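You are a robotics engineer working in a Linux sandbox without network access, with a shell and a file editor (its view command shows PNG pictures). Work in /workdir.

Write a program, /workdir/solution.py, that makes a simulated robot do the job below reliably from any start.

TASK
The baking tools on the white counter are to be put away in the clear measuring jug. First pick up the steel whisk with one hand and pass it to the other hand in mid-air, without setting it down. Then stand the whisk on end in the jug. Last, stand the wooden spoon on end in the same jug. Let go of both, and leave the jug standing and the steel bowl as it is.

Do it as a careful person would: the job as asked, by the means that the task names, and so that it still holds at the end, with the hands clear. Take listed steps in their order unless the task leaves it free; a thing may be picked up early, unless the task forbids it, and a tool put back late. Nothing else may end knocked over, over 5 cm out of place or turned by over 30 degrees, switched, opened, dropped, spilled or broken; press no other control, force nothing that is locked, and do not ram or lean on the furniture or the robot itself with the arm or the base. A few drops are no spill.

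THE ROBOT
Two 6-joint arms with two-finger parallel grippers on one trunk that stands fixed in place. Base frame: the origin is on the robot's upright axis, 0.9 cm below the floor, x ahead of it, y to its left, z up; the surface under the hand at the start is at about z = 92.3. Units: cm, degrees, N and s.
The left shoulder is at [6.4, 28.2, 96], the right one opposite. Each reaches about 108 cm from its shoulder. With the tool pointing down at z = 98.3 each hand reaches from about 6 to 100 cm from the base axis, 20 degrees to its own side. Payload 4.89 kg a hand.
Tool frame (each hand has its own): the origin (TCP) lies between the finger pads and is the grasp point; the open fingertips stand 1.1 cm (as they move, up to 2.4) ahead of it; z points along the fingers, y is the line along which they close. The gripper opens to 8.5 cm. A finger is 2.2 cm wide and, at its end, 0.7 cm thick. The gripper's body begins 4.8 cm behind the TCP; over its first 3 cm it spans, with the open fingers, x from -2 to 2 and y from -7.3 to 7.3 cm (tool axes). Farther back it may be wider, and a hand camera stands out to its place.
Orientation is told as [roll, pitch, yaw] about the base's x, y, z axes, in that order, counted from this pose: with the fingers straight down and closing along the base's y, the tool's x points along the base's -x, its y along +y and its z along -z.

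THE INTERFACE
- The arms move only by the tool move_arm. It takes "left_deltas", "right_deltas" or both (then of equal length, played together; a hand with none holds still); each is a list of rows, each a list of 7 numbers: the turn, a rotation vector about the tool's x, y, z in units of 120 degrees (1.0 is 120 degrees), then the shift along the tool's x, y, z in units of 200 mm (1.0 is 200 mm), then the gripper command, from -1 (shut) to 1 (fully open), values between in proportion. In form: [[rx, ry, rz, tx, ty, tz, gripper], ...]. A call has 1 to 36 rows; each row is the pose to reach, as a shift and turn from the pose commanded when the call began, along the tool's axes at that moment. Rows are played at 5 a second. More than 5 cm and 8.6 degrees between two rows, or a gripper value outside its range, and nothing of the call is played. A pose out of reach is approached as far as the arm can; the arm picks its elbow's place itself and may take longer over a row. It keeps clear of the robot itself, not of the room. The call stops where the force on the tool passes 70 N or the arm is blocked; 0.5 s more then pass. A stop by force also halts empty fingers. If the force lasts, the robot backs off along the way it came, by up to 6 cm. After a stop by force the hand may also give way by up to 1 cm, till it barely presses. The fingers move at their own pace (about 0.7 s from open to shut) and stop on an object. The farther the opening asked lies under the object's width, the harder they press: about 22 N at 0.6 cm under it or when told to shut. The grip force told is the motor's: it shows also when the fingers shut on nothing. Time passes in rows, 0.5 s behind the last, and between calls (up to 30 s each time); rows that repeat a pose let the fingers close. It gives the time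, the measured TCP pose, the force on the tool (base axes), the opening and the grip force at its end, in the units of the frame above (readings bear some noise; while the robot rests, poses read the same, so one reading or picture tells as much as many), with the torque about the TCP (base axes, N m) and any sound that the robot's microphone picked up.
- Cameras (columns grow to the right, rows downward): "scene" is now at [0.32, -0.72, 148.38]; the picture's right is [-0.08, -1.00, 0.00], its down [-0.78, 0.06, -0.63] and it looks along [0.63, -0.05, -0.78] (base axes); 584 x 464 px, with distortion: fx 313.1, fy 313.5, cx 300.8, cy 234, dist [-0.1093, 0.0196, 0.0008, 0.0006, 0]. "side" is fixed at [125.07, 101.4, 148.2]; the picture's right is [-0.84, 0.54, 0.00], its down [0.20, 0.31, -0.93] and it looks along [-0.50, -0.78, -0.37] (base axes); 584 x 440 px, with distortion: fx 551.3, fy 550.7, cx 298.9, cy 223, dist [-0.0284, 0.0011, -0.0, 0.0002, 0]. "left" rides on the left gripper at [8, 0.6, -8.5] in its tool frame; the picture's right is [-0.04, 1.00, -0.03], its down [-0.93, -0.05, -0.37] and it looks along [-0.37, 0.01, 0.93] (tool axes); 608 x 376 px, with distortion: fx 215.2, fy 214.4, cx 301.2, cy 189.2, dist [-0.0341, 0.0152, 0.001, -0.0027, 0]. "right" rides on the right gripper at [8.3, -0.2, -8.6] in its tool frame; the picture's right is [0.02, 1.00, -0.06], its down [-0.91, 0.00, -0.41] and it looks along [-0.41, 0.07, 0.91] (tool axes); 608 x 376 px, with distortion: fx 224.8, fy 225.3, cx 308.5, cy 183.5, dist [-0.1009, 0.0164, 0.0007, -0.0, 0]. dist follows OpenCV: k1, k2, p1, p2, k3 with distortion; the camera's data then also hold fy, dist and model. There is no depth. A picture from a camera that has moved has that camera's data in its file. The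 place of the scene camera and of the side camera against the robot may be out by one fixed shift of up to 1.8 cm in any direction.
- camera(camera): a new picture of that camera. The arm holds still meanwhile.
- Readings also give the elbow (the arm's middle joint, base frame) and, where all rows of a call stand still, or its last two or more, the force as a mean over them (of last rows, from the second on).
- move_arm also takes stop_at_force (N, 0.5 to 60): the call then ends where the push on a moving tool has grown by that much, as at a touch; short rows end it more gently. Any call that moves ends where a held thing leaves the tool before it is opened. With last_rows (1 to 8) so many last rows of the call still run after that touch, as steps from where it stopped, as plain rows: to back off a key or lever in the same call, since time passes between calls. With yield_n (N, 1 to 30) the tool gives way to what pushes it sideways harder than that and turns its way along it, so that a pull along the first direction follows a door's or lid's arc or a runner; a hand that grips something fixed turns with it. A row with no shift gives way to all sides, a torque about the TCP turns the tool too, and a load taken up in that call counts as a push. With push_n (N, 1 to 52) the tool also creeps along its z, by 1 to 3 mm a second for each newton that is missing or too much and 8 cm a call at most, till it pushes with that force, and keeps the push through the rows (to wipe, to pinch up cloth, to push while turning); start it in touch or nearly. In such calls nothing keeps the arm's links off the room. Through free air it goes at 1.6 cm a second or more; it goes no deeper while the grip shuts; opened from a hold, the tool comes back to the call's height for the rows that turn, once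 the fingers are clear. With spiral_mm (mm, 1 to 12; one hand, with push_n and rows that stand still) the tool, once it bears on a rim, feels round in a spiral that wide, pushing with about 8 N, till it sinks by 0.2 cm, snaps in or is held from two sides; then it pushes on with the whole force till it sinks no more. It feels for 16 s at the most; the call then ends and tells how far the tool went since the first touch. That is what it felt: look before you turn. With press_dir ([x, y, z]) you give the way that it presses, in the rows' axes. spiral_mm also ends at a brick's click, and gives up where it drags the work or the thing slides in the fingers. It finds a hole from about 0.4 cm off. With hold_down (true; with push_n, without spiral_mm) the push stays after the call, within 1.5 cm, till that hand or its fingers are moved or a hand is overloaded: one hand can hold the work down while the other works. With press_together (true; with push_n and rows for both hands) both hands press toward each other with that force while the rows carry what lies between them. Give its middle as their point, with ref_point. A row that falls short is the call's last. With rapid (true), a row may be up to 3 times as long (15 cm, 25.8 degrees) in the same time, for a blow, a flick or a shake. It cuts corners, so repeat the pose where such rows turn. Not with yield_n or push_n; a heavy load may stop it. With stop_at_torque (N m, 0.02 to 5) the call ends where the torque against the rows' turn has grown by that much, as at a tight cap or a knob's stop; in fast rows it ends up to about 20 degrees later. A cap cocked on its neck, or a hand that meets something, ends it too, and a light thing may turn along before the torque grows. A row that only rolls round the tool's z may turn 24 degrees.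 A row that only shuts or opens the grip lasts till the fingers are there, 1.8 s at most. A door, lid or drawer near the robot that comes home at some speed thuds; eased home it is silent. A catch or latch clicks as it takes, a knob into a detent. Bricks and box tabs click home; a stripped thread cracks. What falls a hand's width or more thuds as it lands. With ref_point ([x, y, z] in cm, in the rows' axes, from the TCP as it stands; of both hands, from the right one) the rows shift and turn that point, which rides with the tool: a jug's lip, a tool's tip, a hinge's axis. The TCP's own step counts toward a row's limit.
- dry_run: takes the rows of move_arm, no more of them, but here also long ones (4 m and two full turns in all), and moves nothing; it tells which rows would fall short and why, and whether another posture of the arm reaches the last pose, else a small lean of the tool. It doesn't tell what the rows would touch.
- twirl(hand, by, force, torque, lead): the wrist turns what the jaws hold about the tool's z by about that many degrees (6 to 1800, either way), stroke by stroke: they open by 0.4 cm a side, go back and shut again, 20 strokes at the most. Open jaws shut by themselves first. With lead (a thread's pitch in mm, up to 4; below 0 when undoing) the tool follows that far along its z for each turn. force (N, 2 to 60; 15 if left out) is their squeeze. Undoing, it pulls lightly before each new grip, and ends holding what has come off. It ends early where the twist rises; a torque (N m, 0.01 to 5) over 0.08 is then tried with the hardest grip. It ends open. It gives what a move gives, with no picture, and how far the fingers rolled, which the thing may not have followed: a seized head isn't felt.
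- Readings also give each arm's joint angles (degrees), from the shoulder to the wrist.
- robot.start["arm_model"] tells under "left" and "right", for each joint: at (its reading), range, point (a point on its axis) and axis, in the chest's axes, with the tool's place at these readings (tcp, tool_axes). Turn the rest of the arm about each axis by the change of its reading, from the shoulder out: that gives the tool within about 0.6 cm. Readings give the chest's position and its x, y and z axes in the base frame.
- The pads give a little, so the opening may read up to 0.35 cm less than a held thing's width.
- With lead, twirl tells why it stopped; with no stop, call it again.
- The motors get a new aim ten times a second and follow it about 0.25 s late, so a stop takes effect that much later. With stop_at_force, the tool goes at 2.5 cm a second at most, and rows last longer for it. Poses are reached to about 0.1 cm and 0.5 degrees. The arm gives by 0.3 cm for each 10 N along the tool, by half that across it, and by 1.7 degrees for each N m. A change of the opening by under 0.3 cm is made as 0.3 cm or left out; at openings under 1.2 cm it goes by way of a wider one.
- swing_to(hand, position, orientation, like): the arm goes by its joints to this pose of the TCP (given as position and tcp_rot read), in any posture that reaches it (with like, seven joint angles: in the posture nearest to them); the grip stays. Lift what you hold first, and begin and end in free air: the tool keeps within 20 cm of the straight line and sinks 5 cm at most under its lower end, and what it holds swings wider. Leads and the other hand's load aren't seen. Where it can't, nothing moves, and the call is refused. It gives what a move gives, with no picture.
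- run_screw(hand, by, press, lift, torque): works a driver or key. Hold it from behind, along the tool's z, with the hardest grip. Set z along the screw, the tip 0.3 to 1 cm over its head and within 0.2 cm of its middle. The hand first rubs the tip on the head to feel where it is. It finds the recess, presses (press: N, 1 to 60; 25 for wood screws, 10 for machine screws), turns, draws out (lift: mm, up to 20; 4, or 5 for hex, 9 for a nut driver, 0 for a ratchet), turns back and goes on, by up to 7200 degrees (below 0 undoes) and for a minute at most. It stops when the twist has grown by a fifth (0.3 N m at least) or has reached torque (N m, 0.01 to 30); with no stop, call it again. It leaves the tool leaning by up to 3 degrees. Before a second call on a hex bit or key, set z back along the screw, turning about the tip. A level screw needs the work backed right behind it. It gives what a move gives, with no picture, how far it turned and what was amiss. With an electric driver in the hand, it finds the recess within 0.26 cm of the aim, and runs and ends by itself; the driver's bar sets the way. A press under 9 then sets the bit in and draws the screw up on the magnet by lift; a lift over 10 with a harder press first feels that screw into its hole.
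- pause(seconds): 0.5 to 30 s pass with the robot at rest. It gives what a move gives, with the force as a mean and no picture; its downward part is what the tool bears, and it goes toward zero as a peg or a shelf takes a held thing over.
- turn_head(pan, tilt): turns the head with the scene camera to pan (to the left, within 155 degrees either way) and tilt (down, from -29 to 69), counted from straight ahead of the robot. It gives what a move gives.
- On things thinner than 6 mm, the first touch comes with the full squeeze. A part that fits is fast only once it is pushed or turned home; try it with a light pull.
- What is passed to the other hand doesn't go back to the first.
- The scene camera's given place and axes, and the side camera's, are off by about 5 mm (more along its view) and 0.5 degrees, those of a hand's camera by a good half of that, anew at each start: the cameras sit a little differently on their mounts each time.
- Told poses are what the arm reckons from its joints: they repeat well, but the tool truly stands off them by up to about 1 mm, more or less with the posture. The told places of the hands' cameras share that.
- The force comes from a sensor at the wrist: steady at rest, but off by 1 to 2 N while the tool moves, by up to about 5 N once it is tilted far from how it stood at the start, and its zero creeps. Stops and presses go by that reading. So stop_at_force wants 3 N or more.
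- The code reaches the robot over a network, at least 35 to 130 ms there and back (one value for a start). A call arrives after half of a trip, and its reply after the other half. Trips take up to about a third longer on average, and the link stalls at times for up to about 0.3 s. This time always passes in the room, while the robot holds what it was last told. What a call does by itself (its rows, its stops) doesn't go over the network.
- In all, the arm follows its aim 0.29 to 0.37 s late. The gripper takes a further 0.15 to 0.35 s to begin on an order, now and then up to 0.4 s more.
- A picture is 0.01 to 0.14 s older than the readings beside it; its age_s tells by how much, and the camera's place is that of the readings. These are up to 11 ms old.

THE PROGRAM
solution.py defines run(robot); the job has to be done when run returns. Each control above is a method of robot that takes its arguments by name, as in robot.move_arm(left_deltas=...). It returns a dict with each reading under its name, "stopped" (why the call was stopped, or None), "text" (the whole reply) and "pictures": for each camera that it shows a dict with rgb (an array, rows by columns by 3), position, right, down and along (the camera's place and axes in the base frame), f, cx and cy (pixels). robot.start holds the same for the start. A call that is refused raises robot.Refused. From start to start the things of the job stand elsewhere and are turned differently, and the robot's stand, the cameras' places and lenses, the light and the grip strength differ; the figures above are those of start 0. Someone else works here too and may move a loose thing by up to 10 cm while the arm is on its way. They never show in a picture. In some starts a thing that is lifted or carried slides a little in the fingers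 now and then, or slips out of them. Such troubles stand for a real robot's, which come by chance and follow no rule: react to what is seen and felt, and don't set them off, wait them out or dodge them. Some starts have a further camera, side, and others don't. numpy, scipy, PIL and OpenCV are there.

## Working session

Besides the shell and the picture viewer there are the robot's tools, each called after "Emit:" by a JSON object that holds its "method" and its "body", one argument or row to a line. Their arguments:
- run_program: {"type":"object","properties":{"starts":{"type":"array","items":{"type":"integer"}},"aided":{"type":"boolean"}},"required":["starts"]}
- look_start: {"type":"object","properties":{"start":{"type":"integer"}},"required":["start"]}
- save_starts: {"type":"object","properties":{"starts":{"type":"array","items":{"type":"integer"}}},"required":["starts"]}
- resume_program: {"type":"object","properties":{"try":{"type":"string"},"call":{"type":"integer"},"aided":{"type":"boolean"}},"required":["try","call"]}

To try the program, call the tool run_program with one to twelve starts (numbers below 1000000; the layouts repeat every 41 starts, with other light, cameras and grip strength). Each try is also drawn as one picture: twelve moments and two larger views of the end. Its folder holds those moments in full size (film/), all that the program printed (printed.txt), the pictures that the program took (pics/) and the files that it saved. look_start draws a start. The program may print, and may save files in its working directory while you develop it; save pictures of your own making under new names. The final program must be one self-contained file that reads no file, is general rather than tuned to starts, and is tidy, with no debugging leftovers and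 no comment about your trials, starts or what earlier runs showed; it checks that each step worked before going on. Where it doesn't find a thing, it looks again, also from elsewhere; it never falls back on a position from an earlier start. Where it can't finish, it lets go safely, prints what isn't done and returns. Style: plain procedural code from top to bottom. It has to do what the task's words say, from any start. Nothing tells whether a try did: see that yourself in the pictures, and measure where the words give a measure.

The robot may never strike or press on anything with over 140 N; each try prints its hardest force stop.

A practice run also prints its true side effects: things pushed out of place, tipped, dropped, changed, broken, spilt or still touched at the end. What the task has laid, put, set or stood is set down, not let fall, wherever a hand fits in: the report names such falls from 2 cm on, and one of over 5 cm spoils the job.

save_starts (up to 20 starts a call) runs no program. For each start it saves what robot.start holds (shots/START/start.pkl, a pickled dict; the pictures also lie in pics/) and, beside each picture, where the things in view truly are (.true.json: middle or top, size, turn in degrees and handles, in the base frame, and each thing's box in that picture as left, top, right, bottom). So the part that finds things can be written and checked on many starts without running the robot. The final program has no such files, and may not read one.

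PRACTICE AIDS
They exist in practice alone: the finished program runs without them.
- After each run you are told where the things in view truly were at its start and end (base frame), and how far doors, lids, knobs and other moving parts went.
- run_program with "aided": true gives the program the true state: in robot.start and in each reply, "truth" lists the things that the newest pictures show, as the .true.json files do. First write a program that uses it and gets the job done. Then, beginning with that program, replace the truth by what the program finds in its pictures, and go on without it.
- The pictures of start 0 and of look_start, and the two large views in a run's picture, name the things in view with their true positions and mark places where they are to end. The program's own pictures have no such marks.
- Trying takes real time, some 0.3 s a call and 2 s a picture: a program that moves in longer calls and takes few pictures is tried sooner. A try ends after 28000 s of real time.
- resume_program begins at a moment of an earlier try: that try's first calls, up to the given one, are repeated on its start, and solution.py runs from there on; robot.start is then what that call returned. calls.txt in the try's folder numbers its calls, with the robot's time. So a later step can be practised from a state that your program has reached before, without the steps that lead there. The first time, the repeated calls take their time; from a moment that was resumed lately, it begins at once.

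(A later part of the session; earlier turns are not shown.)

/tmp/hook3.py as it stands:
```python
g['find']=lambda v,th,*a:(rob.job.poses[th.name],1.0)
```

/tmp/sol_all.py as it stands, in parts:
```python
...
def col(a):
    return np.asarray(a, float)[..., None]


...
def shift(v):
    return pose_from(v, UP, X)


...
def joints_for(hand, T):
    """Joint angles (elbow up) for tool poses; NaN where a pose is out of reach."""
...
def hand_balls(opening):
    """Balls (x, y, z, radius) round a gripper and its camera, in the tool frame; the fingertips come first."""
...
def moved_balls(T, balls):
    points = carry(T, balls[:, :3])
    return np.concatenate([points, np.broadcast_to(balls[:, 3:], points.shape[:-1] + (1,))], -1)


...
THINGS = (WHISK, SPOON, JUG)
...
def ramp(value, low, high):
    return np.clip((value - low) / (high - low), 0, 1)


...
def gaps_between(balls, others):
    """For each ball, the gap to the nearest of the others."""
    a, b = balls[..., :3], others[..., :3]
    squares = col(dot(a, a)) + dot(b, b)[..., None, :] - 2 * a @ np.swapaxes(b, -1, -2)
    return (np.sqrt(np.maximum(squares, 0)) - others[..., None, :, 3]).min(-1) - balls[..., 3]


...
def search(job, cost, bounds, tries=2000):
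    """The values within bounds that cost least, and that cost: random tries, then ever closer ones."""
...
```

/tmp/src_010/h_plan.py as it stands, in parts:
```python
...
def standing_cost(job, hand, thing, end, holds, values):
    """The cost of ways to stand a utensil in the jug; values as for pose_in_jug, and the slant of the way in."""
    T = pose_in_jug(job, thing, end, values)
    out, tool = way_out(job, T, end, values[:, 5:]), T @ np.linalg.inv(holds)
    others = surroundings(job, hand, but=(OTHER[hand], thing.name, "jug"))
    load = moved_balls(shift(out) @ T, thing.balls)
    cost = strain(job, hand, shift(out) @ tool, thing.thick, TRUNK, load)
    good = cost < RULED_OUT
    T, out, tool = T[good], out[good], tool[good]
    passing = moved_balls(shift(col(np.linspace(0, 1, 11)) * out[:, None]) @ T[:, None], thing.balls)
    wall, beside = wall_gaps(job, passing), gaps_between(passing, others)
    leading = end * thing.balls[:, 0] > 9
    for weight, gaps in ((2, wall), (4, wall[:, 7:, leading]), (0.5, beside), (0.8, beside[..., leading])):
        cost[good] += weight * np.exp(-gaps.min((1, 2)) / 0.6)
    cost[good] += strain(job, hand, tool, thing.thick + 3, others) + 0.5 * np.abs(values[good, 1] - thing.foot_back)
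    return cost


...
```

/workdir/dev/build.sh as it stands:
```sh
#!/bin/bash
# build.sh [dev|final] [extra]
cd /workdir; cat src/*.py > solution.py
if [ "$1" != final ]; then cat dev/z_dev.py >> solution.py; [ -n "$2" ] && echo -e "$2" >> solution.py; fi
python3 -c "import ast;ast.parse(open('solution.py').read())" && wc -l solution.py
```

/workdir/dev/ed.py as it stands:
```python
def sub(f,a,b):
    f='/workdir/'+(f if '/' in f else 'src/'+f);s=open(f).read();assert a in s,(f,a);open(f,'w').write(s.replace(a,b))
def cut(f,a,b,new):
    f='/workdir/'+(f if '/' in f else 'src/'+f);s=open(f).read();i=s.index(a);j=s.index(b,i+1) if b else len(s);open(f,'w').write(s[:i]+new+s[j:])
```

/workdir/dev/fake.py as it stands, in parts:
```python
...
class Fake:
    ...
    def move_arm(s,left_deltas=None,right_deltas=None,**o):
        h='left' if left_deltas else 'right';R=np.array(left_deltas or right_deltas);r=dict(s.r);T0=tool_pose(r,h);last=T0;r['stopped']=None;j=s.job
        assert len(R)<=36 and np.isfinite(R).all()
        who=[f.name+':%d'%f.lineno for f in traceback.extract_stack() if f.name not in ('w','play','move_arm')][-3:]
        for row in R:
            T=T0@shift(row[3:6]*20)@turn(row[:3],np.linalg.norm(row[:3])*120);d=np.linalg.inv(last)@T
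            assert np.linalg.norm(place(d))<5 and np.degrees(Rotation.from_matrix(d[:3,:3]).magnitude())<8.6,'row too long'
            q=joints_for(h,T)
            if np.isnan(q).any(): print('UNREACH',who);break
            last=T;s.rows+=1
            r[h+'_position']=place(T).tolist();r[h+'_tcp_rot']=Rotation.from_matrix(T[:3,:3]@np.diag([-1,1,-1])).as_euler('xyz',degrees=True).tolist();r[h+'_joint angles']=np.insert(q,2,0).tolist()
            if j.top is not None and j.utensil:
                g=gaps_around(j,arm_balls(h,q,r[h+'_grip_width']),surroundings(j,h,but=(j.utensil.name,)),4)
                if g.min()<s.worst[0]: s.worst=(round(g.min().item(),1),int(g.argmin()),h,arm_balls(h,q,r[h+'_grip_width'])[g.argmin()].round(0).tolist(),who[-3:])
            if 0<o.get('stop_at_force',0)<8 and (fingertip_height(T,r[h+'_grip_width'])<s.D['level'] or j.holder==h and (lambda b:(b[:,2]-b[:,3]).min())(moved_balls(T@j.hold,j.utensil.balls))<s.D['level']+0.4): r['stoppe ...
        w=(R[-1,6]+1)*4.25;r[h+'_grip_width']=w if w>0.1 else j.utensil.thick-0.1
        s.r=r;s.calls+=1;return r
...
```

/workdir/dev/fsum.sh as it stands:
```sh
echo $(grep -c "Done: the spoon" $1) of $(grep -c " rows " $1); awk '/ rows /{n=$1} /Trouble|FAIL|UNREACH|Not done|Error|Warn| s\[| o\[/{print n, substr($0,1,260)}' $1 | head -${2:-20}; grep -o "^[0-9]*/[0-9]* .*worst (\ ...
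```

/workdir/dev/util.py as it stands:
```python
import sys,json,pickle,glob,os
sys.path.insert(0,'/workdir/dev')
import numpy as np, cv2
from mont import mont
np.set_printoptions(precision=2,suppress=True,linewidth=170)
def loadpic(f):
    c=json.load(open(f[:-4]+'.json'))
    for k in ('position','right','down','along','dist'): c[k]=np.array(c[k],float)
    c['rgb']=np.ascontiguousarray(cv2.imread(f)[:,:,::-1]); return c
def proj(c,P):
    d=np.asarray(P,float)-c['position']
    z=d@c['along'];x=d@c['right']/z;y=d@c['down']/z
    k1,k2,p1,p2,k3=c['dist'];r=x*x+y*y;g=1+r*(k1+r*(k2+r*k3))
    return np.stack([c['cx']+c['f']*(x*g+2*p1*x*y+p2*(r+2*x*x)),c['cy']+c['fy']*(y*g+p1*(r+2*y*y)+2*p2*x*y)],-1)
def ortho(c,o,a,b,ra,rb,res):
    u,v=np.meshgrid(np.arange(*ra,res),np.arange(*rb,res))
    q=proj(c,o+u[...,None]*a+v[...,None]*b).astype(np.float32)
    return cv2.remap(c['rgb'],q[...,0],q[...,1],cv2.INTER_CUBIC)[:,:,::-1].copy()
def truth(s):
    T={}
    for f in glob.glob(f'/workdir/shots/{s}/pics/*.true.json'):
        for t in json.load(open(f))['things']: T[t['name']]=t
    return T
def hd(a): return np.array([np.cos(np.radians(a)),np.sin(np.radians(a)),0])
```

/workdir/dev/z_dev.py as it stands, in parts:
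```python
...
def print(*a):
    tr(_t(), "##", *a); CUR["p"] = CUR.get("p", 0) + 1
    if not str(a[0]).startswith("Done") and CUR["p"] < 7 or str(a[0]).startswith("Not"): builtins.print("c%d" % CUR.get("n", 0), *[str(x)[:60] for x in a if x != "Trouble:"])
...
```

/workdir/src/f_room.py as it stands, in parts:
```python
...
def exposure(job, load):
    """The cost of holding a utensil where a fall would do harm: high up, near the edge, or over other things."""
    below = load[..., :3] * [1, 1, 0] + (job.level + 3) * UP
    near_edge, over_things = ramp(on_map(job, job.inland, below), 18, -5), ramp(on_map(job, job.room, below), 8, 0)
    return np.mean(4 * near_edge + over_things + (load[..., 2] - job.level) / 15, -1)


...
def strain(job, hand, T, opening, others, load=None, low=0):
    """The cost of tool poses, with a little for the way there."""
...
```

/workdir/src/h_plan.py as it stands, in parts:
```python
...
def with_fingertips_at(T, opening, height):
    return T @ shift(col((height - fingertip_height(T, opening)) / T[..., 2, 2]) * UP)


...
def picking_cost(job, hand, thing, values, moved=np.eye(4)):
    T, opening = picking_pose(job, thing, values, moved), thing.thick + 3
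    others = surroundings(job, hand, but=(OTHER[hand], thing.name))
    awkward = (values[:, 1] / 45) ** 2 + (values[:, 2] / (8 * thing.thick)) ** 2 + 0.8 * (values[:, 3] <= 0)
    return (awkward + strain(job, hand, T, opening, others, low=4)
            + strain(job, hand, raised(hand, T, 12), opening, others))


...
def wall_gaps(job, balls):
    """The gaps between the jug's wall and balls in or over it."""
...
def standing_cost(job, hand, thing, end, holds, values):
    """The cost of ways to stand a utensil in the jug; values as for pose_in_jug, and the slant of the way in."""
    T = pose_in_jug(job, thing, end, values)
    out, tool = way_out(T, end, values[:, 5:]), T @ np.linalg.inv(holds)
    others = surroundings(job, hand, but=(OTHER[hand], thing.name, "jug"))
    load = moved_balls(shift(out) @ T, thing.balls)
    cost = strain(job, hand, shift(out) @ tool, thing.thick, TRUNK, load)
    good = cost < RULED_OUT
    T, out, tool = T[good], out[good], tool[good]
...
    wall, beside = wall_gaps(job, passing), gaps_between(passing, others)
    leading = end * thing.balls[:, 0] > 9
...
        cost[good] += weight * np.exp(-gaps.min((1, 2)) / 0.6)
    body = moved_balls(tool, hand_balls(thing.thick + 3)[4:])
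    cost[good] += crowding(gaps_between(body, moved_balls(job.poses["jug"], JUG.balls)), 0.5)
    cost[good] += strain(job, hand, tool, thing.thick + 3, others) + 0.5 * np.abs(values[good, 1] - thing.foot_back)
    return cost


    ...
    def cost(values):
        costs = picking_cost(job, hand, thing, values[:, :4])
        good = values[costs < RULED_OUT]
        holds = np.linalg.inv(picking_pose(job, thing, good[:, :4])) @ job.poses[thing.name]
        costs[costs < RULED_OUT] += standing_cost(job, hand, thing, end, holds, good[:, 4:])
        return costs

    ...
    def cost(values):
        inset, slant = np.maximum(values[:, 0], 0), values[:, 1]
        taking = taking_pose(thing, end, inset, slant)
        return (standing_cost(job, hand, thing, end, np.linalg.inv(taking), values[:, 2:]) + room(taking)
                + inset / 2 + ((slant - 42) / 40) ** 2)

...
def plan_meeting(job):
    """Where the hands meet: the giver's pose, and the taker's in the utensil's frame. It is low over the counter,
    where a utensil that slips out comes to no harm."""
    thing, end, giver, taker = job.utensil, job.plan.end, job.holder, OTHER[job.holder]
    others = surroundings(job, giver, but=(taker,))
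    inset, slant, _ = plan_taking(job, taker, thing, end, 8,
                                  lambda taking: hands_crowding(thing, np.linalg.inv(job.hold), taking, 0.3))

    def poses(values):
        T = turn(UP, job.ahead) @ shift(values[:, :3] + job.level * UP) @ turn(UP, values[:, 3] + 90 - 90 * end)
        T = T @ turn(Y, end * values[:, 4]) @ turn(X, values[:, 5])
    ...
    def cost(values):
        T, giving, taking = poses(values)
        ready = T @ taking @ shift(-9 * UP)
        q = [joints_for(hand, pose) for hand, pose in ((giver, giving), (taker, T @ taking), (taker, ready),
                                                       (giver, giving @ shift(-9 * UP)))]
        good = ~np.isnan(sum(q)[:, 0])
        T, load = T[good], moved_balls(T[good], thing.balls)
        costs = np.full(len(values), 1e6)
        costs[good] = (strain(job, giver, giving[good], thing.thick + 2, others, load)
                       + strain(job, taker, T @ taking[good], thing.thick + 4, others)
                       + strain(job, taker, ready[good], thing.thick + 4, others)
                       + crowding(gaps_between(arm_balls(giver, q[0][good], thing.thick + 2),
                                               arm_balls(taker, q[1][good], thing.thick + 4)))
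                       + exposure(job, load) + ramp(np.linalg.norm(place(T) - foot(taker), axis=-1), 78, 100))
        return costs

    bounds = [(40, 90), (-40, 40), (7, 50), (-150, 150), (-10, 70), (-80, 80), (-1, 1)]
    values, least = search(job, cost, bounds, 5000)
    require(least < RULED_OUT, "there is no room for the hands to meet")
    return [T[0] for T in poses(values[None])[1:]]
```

```bash
cd /workdir && PYTHONPATH=dev python3 - <<'E'
from ed import *
cut("h_plan.py", "    passing = moved_balls(shift(col(np.linspace(0, 1, 11))", "    body = moved_balls", """    way = shift(col(np.linspace(0, 1, 11)) * out[:, None])
    passing = moved_balls(way @ T[:, None], thing.balls)
    fingers = moved_balls(way[:, :6] @ tool[:, None], hand_balls(thing.thick)[:6])
    wall, beside = wall_gaps(job, passing), gaps_between(passing, others)
    leading = end * thing.balls[:, 0] > 9
    for weight, gaps in ((2, wall), (4, wall[:, 7:, leading]), (0.5, beside), (0.8, beside[..., leading]),
                         (3, gaps_between(fingers, others))):
        cost[good] += weight * np.exp(-gaps.min((1, 2)) / 0.6)
""")
E
HOOK=/tmp/hook3.py OMP_NUM_THREADS=1 python3 dev/fake.py 3 1 15 33 | grep -v "^Done\|^$" | cut -c1-170;  HOOK=/tmp/hook3.py OMP_NUM_THREADS=1 python3 dev/fake.py 0 1 17 30 33 | grep -v "^Done\|^$" | cut -c1-170; bash dev/build.sh dev
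```

```text
1/3 rows 638 calls 81 cpu 8 worst (0.5, 1, 'left', [98.0, 11.0, 118.0, 1.0], ['let_go:1379', 'back_off:1235', 'glide:755']) 
 w r e1 slTrue [-3. -3. 3. 0.] c2.3 L[-0 -0] c0.6 T0/44/c1.1 m[65 -3 14 -140 31 -35 0] c2.5 t[-200 1.2 0.1 -84.4 3.6 0.3] c0.8 
 s r e1 slTrue [ 1. -2. 0. -1.] c11.5 L[0 -0.7] c1.8 T0/56/c10.9 m[65 -5 11 24 17 42 -1] c2.1 t[172.4 1 -3.5 91.1 4 0.3] c10.1 Done: the whisk stands in the jug.
15/3 rows 595 calls 79 cpu 8 worst (0.6, 0, 'left', [98.0, 17.0, 117.0, 1.0], ['let_go:1379', 'back_off:1235', 'glide:755']) 
 w r e1 slTrue [-3. -2. 1. 0.] c1.4 L[-0 -0] c0.5 T0/39/c1.1 m[65 -15 12 -142 19 -45 1] c1.9 t[160.3 1.2 0 -90.1 3.6 0.2] c0.8 
 s r e1 slTrue [ 1. -3. -0. 1.] c8.7 L[-0 0] c0.4 T0/67/c8.7 m[70 -12 10 -144 7 -47 1] c1.6 t[99 -0.9 -3.5 -116.7 3.9 0.2] c8.6 Done: the whisk stands in the jug.
33/3 rows 588 calls 73 cpu 7 worst (0.7, 7, 'left', [101.0, 19.0, 120.0, 2.0], ['stand_in_jug:1371', 'let_go:1378', 'set_grip:734']) 
 w r e1 slTrue [-3. -4. 1. 1.] c2 L[0 0] c0.3 T0/49/c1.3 m[64 -2 17 -150 55 -29 0] c2.3 t[-200 1.2 -0.2 -100.1 3.7 0.3] c1 
 s l e1 slFalse [-13. 18. 1. 0.] c15 L[-0 0] c0.9 t[174.8 -1 -3.1 27.5 4 0.7] c13.2 Done: the whisk stands in the jug.
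1/0 rows 660 calls 80 cpu 8 worst (1.5, 1, 'right', [96.0, 7.0, 119.0, 1.0], ['let_go:1379', 'back_off:1235', 'glide:755']) 
 w r e1 slTrue [-3. -4. 2. 1.] c2.1 L[-0 -0] c0.4 T0/41/c1.1 m[66 -2 15 -139 43 -23 1] c2.5 t[-200 1.2 -0.1 -77.4 3.6 0.2] c0.7 
 s l e1 slTrue [-1. 23. -4. 1.] c9 L[-2 1.3] c2.5 T0/59/c8.6 m[81 -11 10 61 6 -38 1] c1.8 t[-180.7 -0.7 -3.4 -113.7 4 0.6] c10.4 Done: the whisk stands in the jug.
17/0 rows 523 calls 70 cpu 9 worst (1.4, 0, 'right', [90.0, -0.0, 110.0, 1.0], ['stand_in_jug:1371', 'let_go:1378', 'set_grip:734']) 
 w r e1 slTrue [-3. -2. -1. 0.] c1.3 L[-0 0] c0.2 T0/41/c1 m[60 -11 11 -139 16 -47 0] c1.8 t[103.3 1.2 0 -148.9 3.6 0.2] c0.7 
 s r e-1 slFalse [ 3. -12. -1. -1.] c5.3 L[-0 0] c0.3 t[-126.4 -1 -3.5 -51 4 0.4] c4 Done: the whisk stands in the jug.
30/0 rows 613 calls 79 cpu 8 worst (1.5, 0, 'left', [96.0, 18.0, 118.0, 1.0], ['let_go:1379', 'back_off:1235', 'glide:755']) 
 w r e1 slTrue [-3. -4. 2. 1.] c2.1 L[-0 -0] c0.6 T0/41/c1 m[63 -7 11 -150 14 -45 1] c2 t[185.6 1.2 0 -51.3 3.6 0.2] c0.8 
 s r e1 slTrue [ 1. -2. -0. 1.] c8.1 L[0 0] c0.3 T0/48/c7.4 m[65 -6 11 -141 16 -43 0] c1.4 t[116.8 -1 -3.5 -117.2 4 0.3] c7.4 Done: the whisk stands in the jug.
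33/0 rows 670 calls 82 cpu 8 worst (0.4, 1, 'left', [97.0, 20.0, 118.0, 1.0], ['let_go:1379', 'back_off:1235', 'glide:755']) 
 w r e1 slTrue [-3. -5. 1. 0.] c1.8 L[0 0] c0.2 T0/36/c1 m[63 -2 17 -150 58 -23 1] c2.3 t[-200 1.2 0 -80.7 3.6 0.2] c0.7 
 s r e1 slTrue [-0. 13. 1. 0.] c10.3 L[-2.3 -1.4] c3.1 T0/51/c9.4 m[68 -1 12 36 23 65 -1] c2 t[-193.1 -0.4 -3.5 81.4 3.6 0.3] c9.5 Done: the whisk stands in the jug.
1545 solution.py
```

Emit:
{"method": "run_program", "body": {
  "starts": [233,234,235,236,237,238,239,240,241,242],
  "aided": true
}}

```text
start 233: the program ran to its end; ended at 234 s after 115 calls; force stops 0; side effects: none; picture: runs/018_start233/film.png
truly, at the start (base frame, cm): whisk middle [63.0, 1.0, 94.3], turned -129.0 degrees; jug top [88.7, 26.5, 92.0], turned 22.0 degrees; wooden spoon middle [74.8, -8.1, 92.4], turned -152.0 degrees; lid middle [71.2, -29.7, 103.7], turned 0.0 degrees
truly, at the end (base frame, cm): whisk middle [88.9, 29.8, 104.7], turned -105.0 degrees; jug top [88.5, 26.8, 92.0], turned 21.0 degrees; wooden spoon middle [92.0, 23.8, 105.1], turned -73.0 degrees; lid middle [71.2, -29.7, 103.7], turned 0.0 degrees; mayonnaise jar middle [71.2, -29.7, 97.9], turned 0.0 degrees
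truly, parts that move: top peninsula drawer slides from 0 (shut) to 380 (open) mm: 65.2 at the start, 65.2 to 65.2 on the way, 65.2 at the end

start 234: the program ran to its end; ended at 328 s after 153 calls; force stops 0; side effects: none; picture: runs/018_start234/film.png
truly, at the start (base frame, cm): whisk middle [72.9, -41.6, 94.1], turned -66.0 degrees; jug top [87.6, 16.7, 91.9], turned 119.0 degrees; wooden spoon middle [89.1, -15.4, 92.3], turned -53.0 degrees; can of soup middle [75.2, -18.8, 97.0], turned -45.0 degrees
truly, at the end (base frame, cm): whisk middle [85.1, 18.7, 104.6], turned -72.0 degrees; jug top [87.0, 16.1, 91.9], turned 112.0 degrees; wooden spoon middle [90.2, 12.8, 104.6], turned -71.0 degrees
truly, parts that move: top peninsula drawer slides from 0 (shut) to 380 (open) mm: 0 at the start, 0 to 0 on the way, 0 at the end; middle peninsula drawer slides from 0 (shut) to 380 (open) mm: 0 at the start, 0 to 0 on the way, 0 at the end
c88 the spoon slipped out of the fingers
c106 the spoon slipped out of the fingers

start 235: the program ran to its end; ended at 277 s after 137 calls; force stops 0; side effects: none; picture: runs/018_start235/film.png
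truly, at the start (base frame, cm): whisk middle [59.4, 2.5, 94.7], turned 51.0 degrees; jug top [103.2, 15.8, 92.5], turned 49.0 degrees; wooden spoon middle [73.3, -3.3, 92.8], turned -120.0 degrees; snowflake ornament middle [83.9, 34.1, 100.1], turned -19.0 degrees; bag of sugar middle [77.7, -29.2, 99.3], turned 113.0 degrees
truly, at the end (base frame, cm): whisk middle [99.6, 15.9, 104.9], turned -15.0 degrees; jug top [103.2, 15.8, 92.5], turned 49.0 degrees; wooden spoon middle [99.8, 19.0, 105.9], turned -14.0 degrees
truly, parts that move: top peninsula drawer slides from 0 (shut) to 380 (open) mm: 0 at the start, 0 to 0 on the way, 0 at the end
c87 the spoon slipped out of the fingers

start 236: the program ran to its end; ended at 474 s after 309 calls; force stops 0; side effects: whisk on the floor; picture: runs/018_start236/film.png
truly, at the start (base frame, cm): whisk middle [68.6, -6.8, 93.5], turned -92.0 degrees; jug top [98.5, 13.7, 91.2], turned 162.0 degrees; wooden spoon middle [82.3, -24.6, 91.6], turned 25.0 degrees
truly, at the end (base frame, cm): whisk middle [44.6, 24.2, 1.3], turned 22.0 degrees; jug top [98.5, 13.7, 91.2], turned 162.0 degrees; wooden spoon middle [82.3, -24.6, 91.6], turned 25.0 degrees
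truly, parts that move: top peninsula drawer slides from 0 (shut) to 380 (open) mm: 0 at the start, 0 to 0 on the way, 0 at the end
c48 the whisk slipped out of the fingers
c67 the whisk slipped out of the fingers
c107 the whisk is not to be seen
c147 the whisk is not to be seen
c187 the whisk is not to be seen
c227 the whisk is not to be seen
c309 Not done: the whisk does not stand in the jug.
c309 Not done: the spoon does not stand in the jug.

start 237: the program ran to its end; ended at 231 s after 114 calls; force stops 0; side effects: none; picture: runs/018_start237/film.png
truly, at the start (base frame, cm): whisk middle [59.2, -22.4, 93.8], turned -140.0 degrees; jug top [87.7, 7.0, 91.5], turned 44.0 degrees; wooden spoon middle [83.1, -33.2, 91.9], turned 154.0 degrees
truly, at the end (base frame, cm): whisk middle [87.0, 9.9, 104.2], turned -71.0 degrees; jug top [87.7, 7.0, 91.5], turned 44.0 degrees; wooden spoon middle [83.7, 3.6, 104.2], turned -109.0 degrees
truly, parts that move: top peninsula drawer slides from 0 (shut) to 380 (open) mm: 40.6 at the start, 40.6 to 40.6 on the way, 40.6 at the end

start 238: the program ran to its end; ended at 259 s after 126 calls; force stops 0; side effects: none; picture: runs/018_start238/film.png
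truly, at the start (base frame, cm): whisk middle [50.7, -12.5, 93.8], turned 74.0 degrees; jug top [104.8, 19.0, 91.6], turned -20.0 degrees; wooden spoon middle [86.2, 1.8, 92.0], turned 54.0 degrees; tomato ketchup bottle flip lid middle [70.3, 10.2, 111.2], turned to -0.0 degrees (shut 0.0, open 150.0); tomato ketchup bottle middle [70.3, 10.2, 101.0], turned 81.0 degrees
truly, at the end (base frame, cm): whisk middle [101.0, 19.6, 104.0], turned -28.0 degrees; jug top [104.8, 19.0, 91.6], turned -20.0 degrees; wooden spoon middle [101.5, 22.2, 104.6], turned -24.0 degrees; tomato ketchup bottle flip lid middle [70.3, 10.2, 111.2], turned to -0.0 degrees (shut 0.0, open 150.0)
truly, parts that move: tomato ketchup bottle flip lid turns from 0 (shut) to 150 (open) degrees: -0 at the start, -0 to -0 on the way, -0 at the end; top peninsula drawer slides from 0 (shut) to 380 (open) mm: 0 at the start, 0 to 0 on the way, 0 at the end; middle peninsula drawer slides from 0 (shut) to 380 (open) mm: 0 at the start, 0 to 0 on the way, 0 at the end

start 239: the program ran to its end; ended at 235 s after 114 calls; force stops 0; side effects: none; picture: runs/018_start239/film.png
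truly, at the start (base frame, cm): whisk middle [74.2, 5.7, 93.4], turned 155.0 degrees; jug top [79.3, 27.8, 91.1], turned -158.0 degrees; wooden spoon middle [80.7, -24.7, 91.5], turned 47.0 degrees; measuring jug middle [77.9, 27.2, 98.0], turned -158.0 degrees
truly, at the end (base frame, cm): whisk middle [81.8, 30.0, 103.6], turned -128.0 degrees; jug top [79.3, 27.8, 91.1], turned -158.0 degrees; wooden spoon middle [75.2, 25.5, 104.3], turned -115.0 degrees
truly, parts that move: top peninsula drawer slides from 0 (shut) to 380 (open) mm: 0 at the start, 0 to 0 on the way, 0 at the end

start 240: the program ran to its end; ended at 247 s after 116 calls; force stops 0; side effects: none; picture: runs/018_start240/film.png
truly, at the start (base frame, cm): whisk middle [58.1, -12.1, 93.4], turned -139.0 degrees; jug top [85.7, 22.4, 91.2], turned -39.0 degrees; wooden spoon middle [76.7, -22.0, 91.5], turned -128.0 degrees; measuring jug middle [86.9, 21.4, 98.0], turned -39.0 degrees
truly, at the end (base frame, cm): whisk middle [84.3, 25.2, 103.9], turned -85.0 degrees; jug top [85.5, 22.3, 91.2], turned -42.0 degrees; wooden spoon middle [89.0, 19.8, 104.0], turned -61.0 degrees
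truly, parts that move: top peninsula drawer slides from 0 (shut) to 380 (open) mm: 0 at the start, 0 to 0 on the way, 0 at the end; dishwasher program dial turns from 0 (shut) to 240 (open) degrees: 0 at the start, 0 to 0 on the way, 0 at the end

start 241: the program ran to its end; ended at 231 s after 114 calls; force stops 0; side effects: none; picture: runs/018_start241/film.png
truly, at the start (base frame, cm): whisk middle [58.1, -8.0, 95.0], turned 125.0 degrees; jug top [86.1, 29.5, 92.7], turned -152.0 degrees; wooden spoon middle [88.1, -12.5, 93.1], turned 93.0 degrees; measuring jug middle [84.8, 28.8, 99.6], turned -152.0 degrees
truly, at the end (base frame, cm): whisk middle [85.6, 32.4, 105.4], turned -73.0 degrees; jug top [86.1, 29.5, 92.7], turned -152.0 degrees; wooden spoon middle [83.1, 26.0, 105.8], turned -96.0 degrees
truly, parts that move: top peninsula drawer slides from 0 (shut) to 380 (open) mm: 0 at the start, 0 to 0 on the way, 0 at the end

start 242: the program ran to its end; ended at 427 s after 202 calls; force stops 0; side effects: none; picture: runs/018_start242/film.png
truly, at the start (base frame, cm): whisk middle [63.6, 6.7, 94.7], turned 53.0 degrees; jug top [94.1, 14.2, 92.4], turned 73.0 degrees; wooden spoon middle [66.0, -16.5, 92.8], turned -132.0 degrees
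truly, at the end (base frame, cm): whisk middle [91.5, 10.8, 104.2], turned 59.0 degrees; jug top [94.1, 14.2, 92.4], turned 73.0 degrees; wooden spoon middle [96.6, 18.0, 105.7], turned -91.0 degrees
truly, parts that move: top peninsula drawer slides from 0 (shut) to 380 (open) mm: 0 at the start, 0 to 0 on the way, 0 at the end
c47 the whisk slipped out of the fingers
c76 the whisk slipped out of the fingers
c126 the spoon slipped out of the fingers
c145 the spoon slipped out of the fingers
c164 the spoon slipped out of the fingers
```

```bash
cd /workdir && awk '/c47 /{f=1} f' runs/018_start236/trace.txt | grep -v "grip_lying\|look_from\|confirm" | head -24 | cut -c1-170; cat > dev/plotrun.py <<'E'
import sys,re;sys.path.insert(0,'/workdir/dev')
from load import *
ims=[]
for r in sys.argv[1:]:
    D=pickle.load(open('/workdir/runs/%s/job.pkl'%r,'rb'));k=5
    im=np.dstack([np.clip(120+4*D['inland'],120,255)*D['top']]*3).astype(np.uint8);im[D['heights_']>0]=(200,80,0)
    im=np.ascontiguousarray(np.kron(im,np.ones((k,k,1),np.uint8)))
    P=lambda x,y:(int((y+100)*k),int((x-10)*k))
    for n,T in D['poses'].items():
        th=[t for t in THINGS if t.name==n][0]
        for b in moved_balls(T,th.balls): cv2.circle(im,P(*b[:2]),int(b[3]*k),(0,160,0),1)
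    for l in open('/workdir/runs/%s/trace.txt'%r):
        m=re.search(r'\d \[([-\d. ]+)\] F.*left the tool',l)
        if m: cv2.circle(im,P(*map(float,m[1].split()[:2])),6,(0,0,255),-1)
    ims.append(im[::-1,::-1][50:,300:900])
cv2.imwrite('/tmp/a.png',np.hstack(ims))
E
OMP_NUM_THREADS=1 python3 dev/plotrun.py 018_start236
```

```text
[70 c47 cpu17] r lift/glide 7 [68.5 -2.9 101.4] F [-0.5 -0.1 -0.9] w 8.51 2.0 
 taking [0. 40.7 1.]
 search plan_meeting [69.9 -1.8 12. -127.2 15.1 -45. 1.] 2.09
[74 c48 cpu18] r pass_over/travel 14 [70.8 -14.5 104.4] F [0.5 1.1 -1.3] w 8.51 0.0 row 14 : the held thing left the tool 
[74 c48 cpu18] ## Trouble: the whisk slipped out of the fingers
[76 c49 cpu18] r free_hands/set_grip 5 [70.8 -14.5 104.4] F [0.1 1. -1.2] w 8.51 3.01 
[80 c50 cpu18] r park/travel 15 [47.5 -44.3 131.1] F [0.9 -0.1 0.] w 8.51 3.01 
[80 c50 cpu18] SEEK whisk
 find whisk 2 0.50 whisk at [59.9 -17.1 92.7] dir [-0.7 -0.7 0.1] errH [-0.4 -0.2 0.] errC [-0.3 -0.1 0.6]
[85 c54 cpu20] seek whisk at [59.9 -17.1 92.7] dir [-0.7 -0.7 0.1] errH [-0.4 -0.2 0.] errC [-0.3 -0.1 0.6]
[85 c54 cpu20] plan whisk right end 1 pass True [-3.4 -3.4 -1.2 0.9] cost 1.5
 search lift [0. -0.] 0.19
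[107 c66 cpu21] r lift/glide 7 [62.3 -14.8 101.4] F [0.6 0.2 -1.] w 8.51 1.95 
 taking [0. 39.1 1.]
 search plan_meeting [69.1 -2.6 12.5 -128.6 19.8 -44.2 0.3] 2.16
[110 c67 cpu22] r pass_over/travel 12 [69.6 -14.9 104.9] F [0.1 1.1 -1.3] w 8.51 0.0 row 11 : the held thing left the tool 
[110 c67 cpu22] ## Trouble: the whisk slipped out of the fingers
[112 c68 cpu22] r free_hands/set_grip 5 [69.6 -15. 104.8] F [0.5 0.3 -1.5] w 8.51 3.01 ['heard: thud']
[116 c69 cpu22] r park/travel 15 [47.4 -44.2 131.1] F [0.7 0.1 -0.7] w 8.51 3.01 
[116 c69 cpu22] SEEK whisk
 find whisk 2 0.06 whisk at [100.5 -26.9 92.7] dir [0.6 -0.8 0.1] errH [76.5 18.7 86.4] errC [80.9 11.5 86.1]
 find whisk 3 0.11 whisk at [102. -22.4 92.7] dir [0.2 -1. 0.1] errH [57.3 52.7 87.7] errC [65.1 44.6 87.2]
 find whisk 16 0.20 whisk at [80.5 -24.2 92.3] dir [0.9 0.5 0.1] errH [15.1 -61.6 90.1] errC [15.3 -59.5 90.1]
 find spoon 16 0.82 spoon at [82.6 -24.1 91.] dir [0.9 0.4 0.] errH [0.4 0.2 -0.6] errC [0.5 0.3 -0.6]
```

View /tmp/a.png

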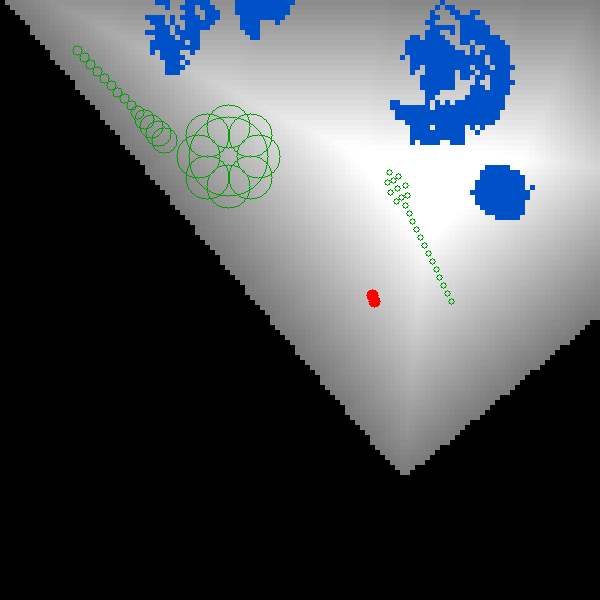

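```bash
cd /workdir && cat > dev/slips.py <<'E'
import re,glob,sys,numpy as np
for f in sorted(glob.glob('/workdir/runs/%s*/trace.txt'%sys.argv[1])):
    L=open(f).read().split('\n');meet=''
    for i,l in enumerate(L):
        if 'plan_meeting' in l: meet=' '.join(l.split('[')[1].split()[3:6])
        m=re.search(r'(c\d+) .*\] (\w \S+) (\d+) \[([-\d. ]+)\] F.*row (\d+).*left the tool',l)
        if not m: continue
        name=L[i+1].split('the ')[1].split()[0];p=np.array(m[4].split(),float)
        if name!=sys.argv[2]: continue
        r=next((x for x in (re.search(r'(seek|in_jug True) %s at \[([-\d. ]+)\] dir \[([-\d. ]+)\]'%name,k) for k in L[i:i+40]) if x),None)
        d='LOST'
        if r:
            e=np.array(r[2].split(),float)-p;a=np.array(r[3].split(),float);d='%s along %.0f across %.0f'%(r[1],e[:2]@a[:2],e[0]*a[1]-e[1]*a[0])
        print(f[14:-10].replace('_start','/'),m[1],m[2],m[5]+'/'+m[3],'z %.0f'%p[2],d,'|',meet if 'pass' in m[2] else '')
E
python3 dev/slips.py 01 whisk
```

```text
010/18 c45 r put_away/glide 6/7 z 101 seek along 4 across 0 | 
011/33 c59 l aim_at_jug/travel 4/17 z 120 seek along 11 across 4 | 
013/142 c48 r pass_over/travel 13/13 z 104 seek along 3 across 7 | -139.6 20.9 -37.
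013/142 c77 l aim_at_jug/travel 9/18 z 125 seek along 11 across 2 | 
013/142 c96 l put_away/glide 6/7 z 101 seek along 8 across -1 | 
013/142 c115 l put_away/glide 7/7 z 102 seek along 7 across 1 | 
013/142 c142 l stand_in_jug/glide 6/24 z 113 LOST | 
013/149 c47 l put_away/glide 6/7 z 102 seek along 3 across -2 | 
013/151 c57 r put_away/glide 7/7 z 102 seek along 1 across 2 | 
013/152 c48 r pass_over/travel 8/18 z 108 seek along 8 across -1 | -131.2 35.7 -24.7
013/152 c85 l stand_in_jug/glide 7/8 z 115 in_jug True along 2 across 2 | 
017/215 c48 r pass_over/travel 12/12 z 107 seek along 11 across 3 | -127.7 28.8 -34.7
017/226 c47 r lift/glide 6/7 z 102 seek along 3 across -0 | 
017/229 c47 r lift/glide 6/7 z 103 seek along 4 across -0 | 
018/236 c48 r pass_over/travel 14/14 z 104 seek along 9 across 6 | -127.2 15.1 -45.
018/236 c67 r pass_over/travel 11/12 z 105 LOST | -128.6 19.8 -44.2
018/242 c47 l lift/glide 6/7 z 102 seek along 3 across 2 | 
018/242 c76 r aim_at_jug/travel 17/21 z 134 seek along -19 across -2 | 
```

```bash
cd /workdir && PYTHONPATH=dev python3 - <<'E'
from ed import *
sub("f_room.py", "below), 18, -5), ramp", "below), 30, -5), ramp")
sub("f_room.py", "4 * near_edge + over_things", "5 * near_edge ** 2 + over_things")
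sub("h_plan.py", """It is low over the counter,
    where a utensil that slips out comes to no harm.\"\"\"""", """It is low over the counter's
    middle, with the pads near upright, so that a utensil that slips out is not sent rolling to the edge.\"\"\"""")
sub("h_plan.py", """        costs = np.full(len(values), 1e6)
        costs[good] = (strain(job, giver,""", """        sideways = np.abs(np.sin(2 * np.arcsin(giving[good, 2, 1])))
        costs = np.full(len(values), 1e6)
        costs[good] = (strain(job, giver,""")
sub("h_plan.py", """                       + exposure(job, load) + ramp(np""", """                       + exposure(job, load) + 1.2 * sideways
                       + ramp(np""")
sub("h_plan.py", "bounds = [(40, 90), (-40, 40), (7, 50), (-150, 150), (-10, 70), (-80, 80), (-1, 1)]", "bounds = [(40, 95), (-40, 40), (7, 50), (-150, 150), (-10, 70), (-80, 80), (-1, 1)]")
E
HOOK=/tmp/hook3.py OMP_NUM_THREADS=1 python3 dev/fake.py 0 > /tmp/f0.txt; bash dev/fsum.sh /tmp/f0.txt; grep -o "^ [ws] \| m\[[^]]*\] c[0-9.]*" /tmp/f0.txt | tr -d '\n' | sed 's/ w /\n/g' | head -24
```

```text
40 of 40
23/0  w l e1 slTrue [-3. -4. -1. 1.] c1000000.9 s[-11.2 3.8 -0.6 0.8] c0.7 s[11.7 -15.5 -92.7 0.1 6.7 6.6 -3.4 -28 -7 0.3] c7.1 
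38/0  s l e-1 slFalse [ 3. -13. 9. -0.] c7.4 UNREACH ['put_away:1428' 'grip_lying:1250' 'glide:755']
11/0 rows 571 calls 72 cpu 8 worst (0.0, 0, 'left', [92.0, 17.0, 108.0, 1.0], ['let_go:1381', 'back_off:1237', 'glide:755']) 
14/0 rows 550 calls 70 cpu 8 worst (0.4, 0, 'right', [87.0, 8.0, 107.0, 1.0], ['let_go:1381', 'back_off:1237', 'glide:755']) 

 m[76 14 18 -145 55 4 0] c3.4 s 
 m[71 -5 17 -132 62 -2 1] c3 s  m[73 -5 17 -126 53 0 0] c2.9
 m[76 -6 17 -115 53 1 0] c3.1 s 
 m[71 -18 17 -141 57 -0 0] c2.5 s  m[75 -17 14 -103 36 -4 1] c3
 m[84 4 17 -109 56 8 1] c3 s  m[93 15 19 -106 38 2 1] c3.2
 m[69 -3 15 -98 41 2 1] c2.5 s  m[71 -2 13 -101 27 2 1] c2.3
 m[77 -13 18 114 53 -0 -1] c2.3 s  m[78 -8 15 -92 41 -0 0] c2.8
 m[70 -17 16 128 52 1 -0] c2.2 s  m[61 -14 13 2 28 0 -0] c2.7
 m[65 -1 17 -125 57 1 1] c2.5 s  m[66 0 19 -127 50 -1 1] c2.3
 m[62 -12 16 -135 49 1 1] c2.7 s 
 m[71 1 16 -117 51 0 0] c2.8 s  m[76 -4 16 96 40 3 -1] c2.8
 m[59 -7 17 -131 58 2 1] c3.4 s 
 m[72 -12 14 -104 34 -1 1] c2.5 s  m[74 -10 13 -125 29 2 1] c2.4
 m[78 -9 16 101 44 -1 -0] c2.3 s  m[75 -11 12 -82 25 -1 0] c3
 m[71 3 16 -126 52 -1 1] c2.8 s 
 m[71 -18 16 -134 45 1 0] c2.8 s 
 m[60 -6 18 -149 70 0 0] c3.1 s  m[62 -3 21 -132 52 -0 0] c2.9
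 m[65 -13 16 -131 51 1 0] c2.7 s 
 m[71 -10 15 -115 42 1 1] c2.7 s 
 m[72 -6 16 -130 52 -1 1] c2.8 s  m[72 -6 15 -117 47 -1 1] c3
 m[73 -1 17 -132 54 -1 0] c2.7 s  m[73 -3 14 -113 36 -4 0] c3.2
 m[72 5 15 -135 43 -4 1] c2.3 s 
 m[56 -23 17 -146 56 -2 0] c2.9 s  m[56 -23 16 -116 43 1 0] c3.3
```

```bash
cd /workdir && sed -i "s/print('UNREACH',who)/print('UNREACH',who,joints_for(h,last).round())/" dev/fake.py && HOOK=/tmp/hook3.py OMP_NUM_THREADS=1 python3 dev/fake.py 0 38 | cut -c1-200; sed -n 1250p /tmp/sol_all.py
```

```text
38/0 rows 548 calls 72 cpu 8 worst (2.1, 11, 'left', [84.0, 11.0, 107.0, 4.0], ['put_away:1432', 'stand_in_jug:1364', 'glide:755']) 
 w r e1 slTrue [-3. -6. -1. 0.] c1.2 L[-0 0] c0.6 T0/43/c1 m[69 -11 17 -132 54 0 1] c2.5 t[-200 1.2 -0 -85.1 3.6 0.2] c0.6 
 s l e-1 slFalse [ 3. -13. 9. -0.] c7.4 UNREACH ['put_away:1428' 'grip_lying:1250' 'glide:755'] [ 34. 65. 12. 84. 103. -84.]
L[-1.9 1.6] c2.2 t[-76.1 -1 -3.3 -91.7 4 0.1] c4.7 Done: the whisk stands in the jug.
Done: the spoon stands in the jug.

    glide(job, hand, with_fingertips_at(picking_pose(job, thing, picking), wide, job.level + 6))
```

```bash
cd /workdir && PYTHONPATH=dev python3 - <<'E'
from ed import *
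sub("h_plan.py", """    return (awkward + strain(job, hand, T, opening, others, low=4)
""", """    stretched = np.isnan(joints_for(hand, with_fingertips_at(T, opening, job.level + 7))[:, 0])
    return (awkward + 4 * stretched + strain(job, hand, T, opening, others, low=4)
""")
E
HOOK=/tmp/hook3.py OMP_NUM_THREADS=1 python3 dev/fake.py 5 > /tmp/f0.txt; bash dev/fsum.sh /tmp/f0.txt 6 | cut -c1-200; bash dev/build.sh dev
```

```text
40 of 40
23/5  w l e1 slTrue [ -3. -16. 9. 1.] c1000002.3 s[-3.4 -15.2 8.6 1] c2.2 s[-12 -13.5 -78.1 2.6 4.9 15.3 -7.1 -33 -5.1 0.5] c9 
16/5 rows 621 calls 80 cpu 9 worst (0.1, 36, 'right', [76.0, -3.0, 107.0, 4.0], ['put_away:1429', 'grip_lying:1260', 'glide:755']) 
17/5 rows 515 calls 70 cpu 7 worst (0.2, 0, 'right', [101.0, -1.0, 109.0, 1.0], ['let_go:1382', 'back_off:1238', 'glide:755']) 
1548 solution.py
```

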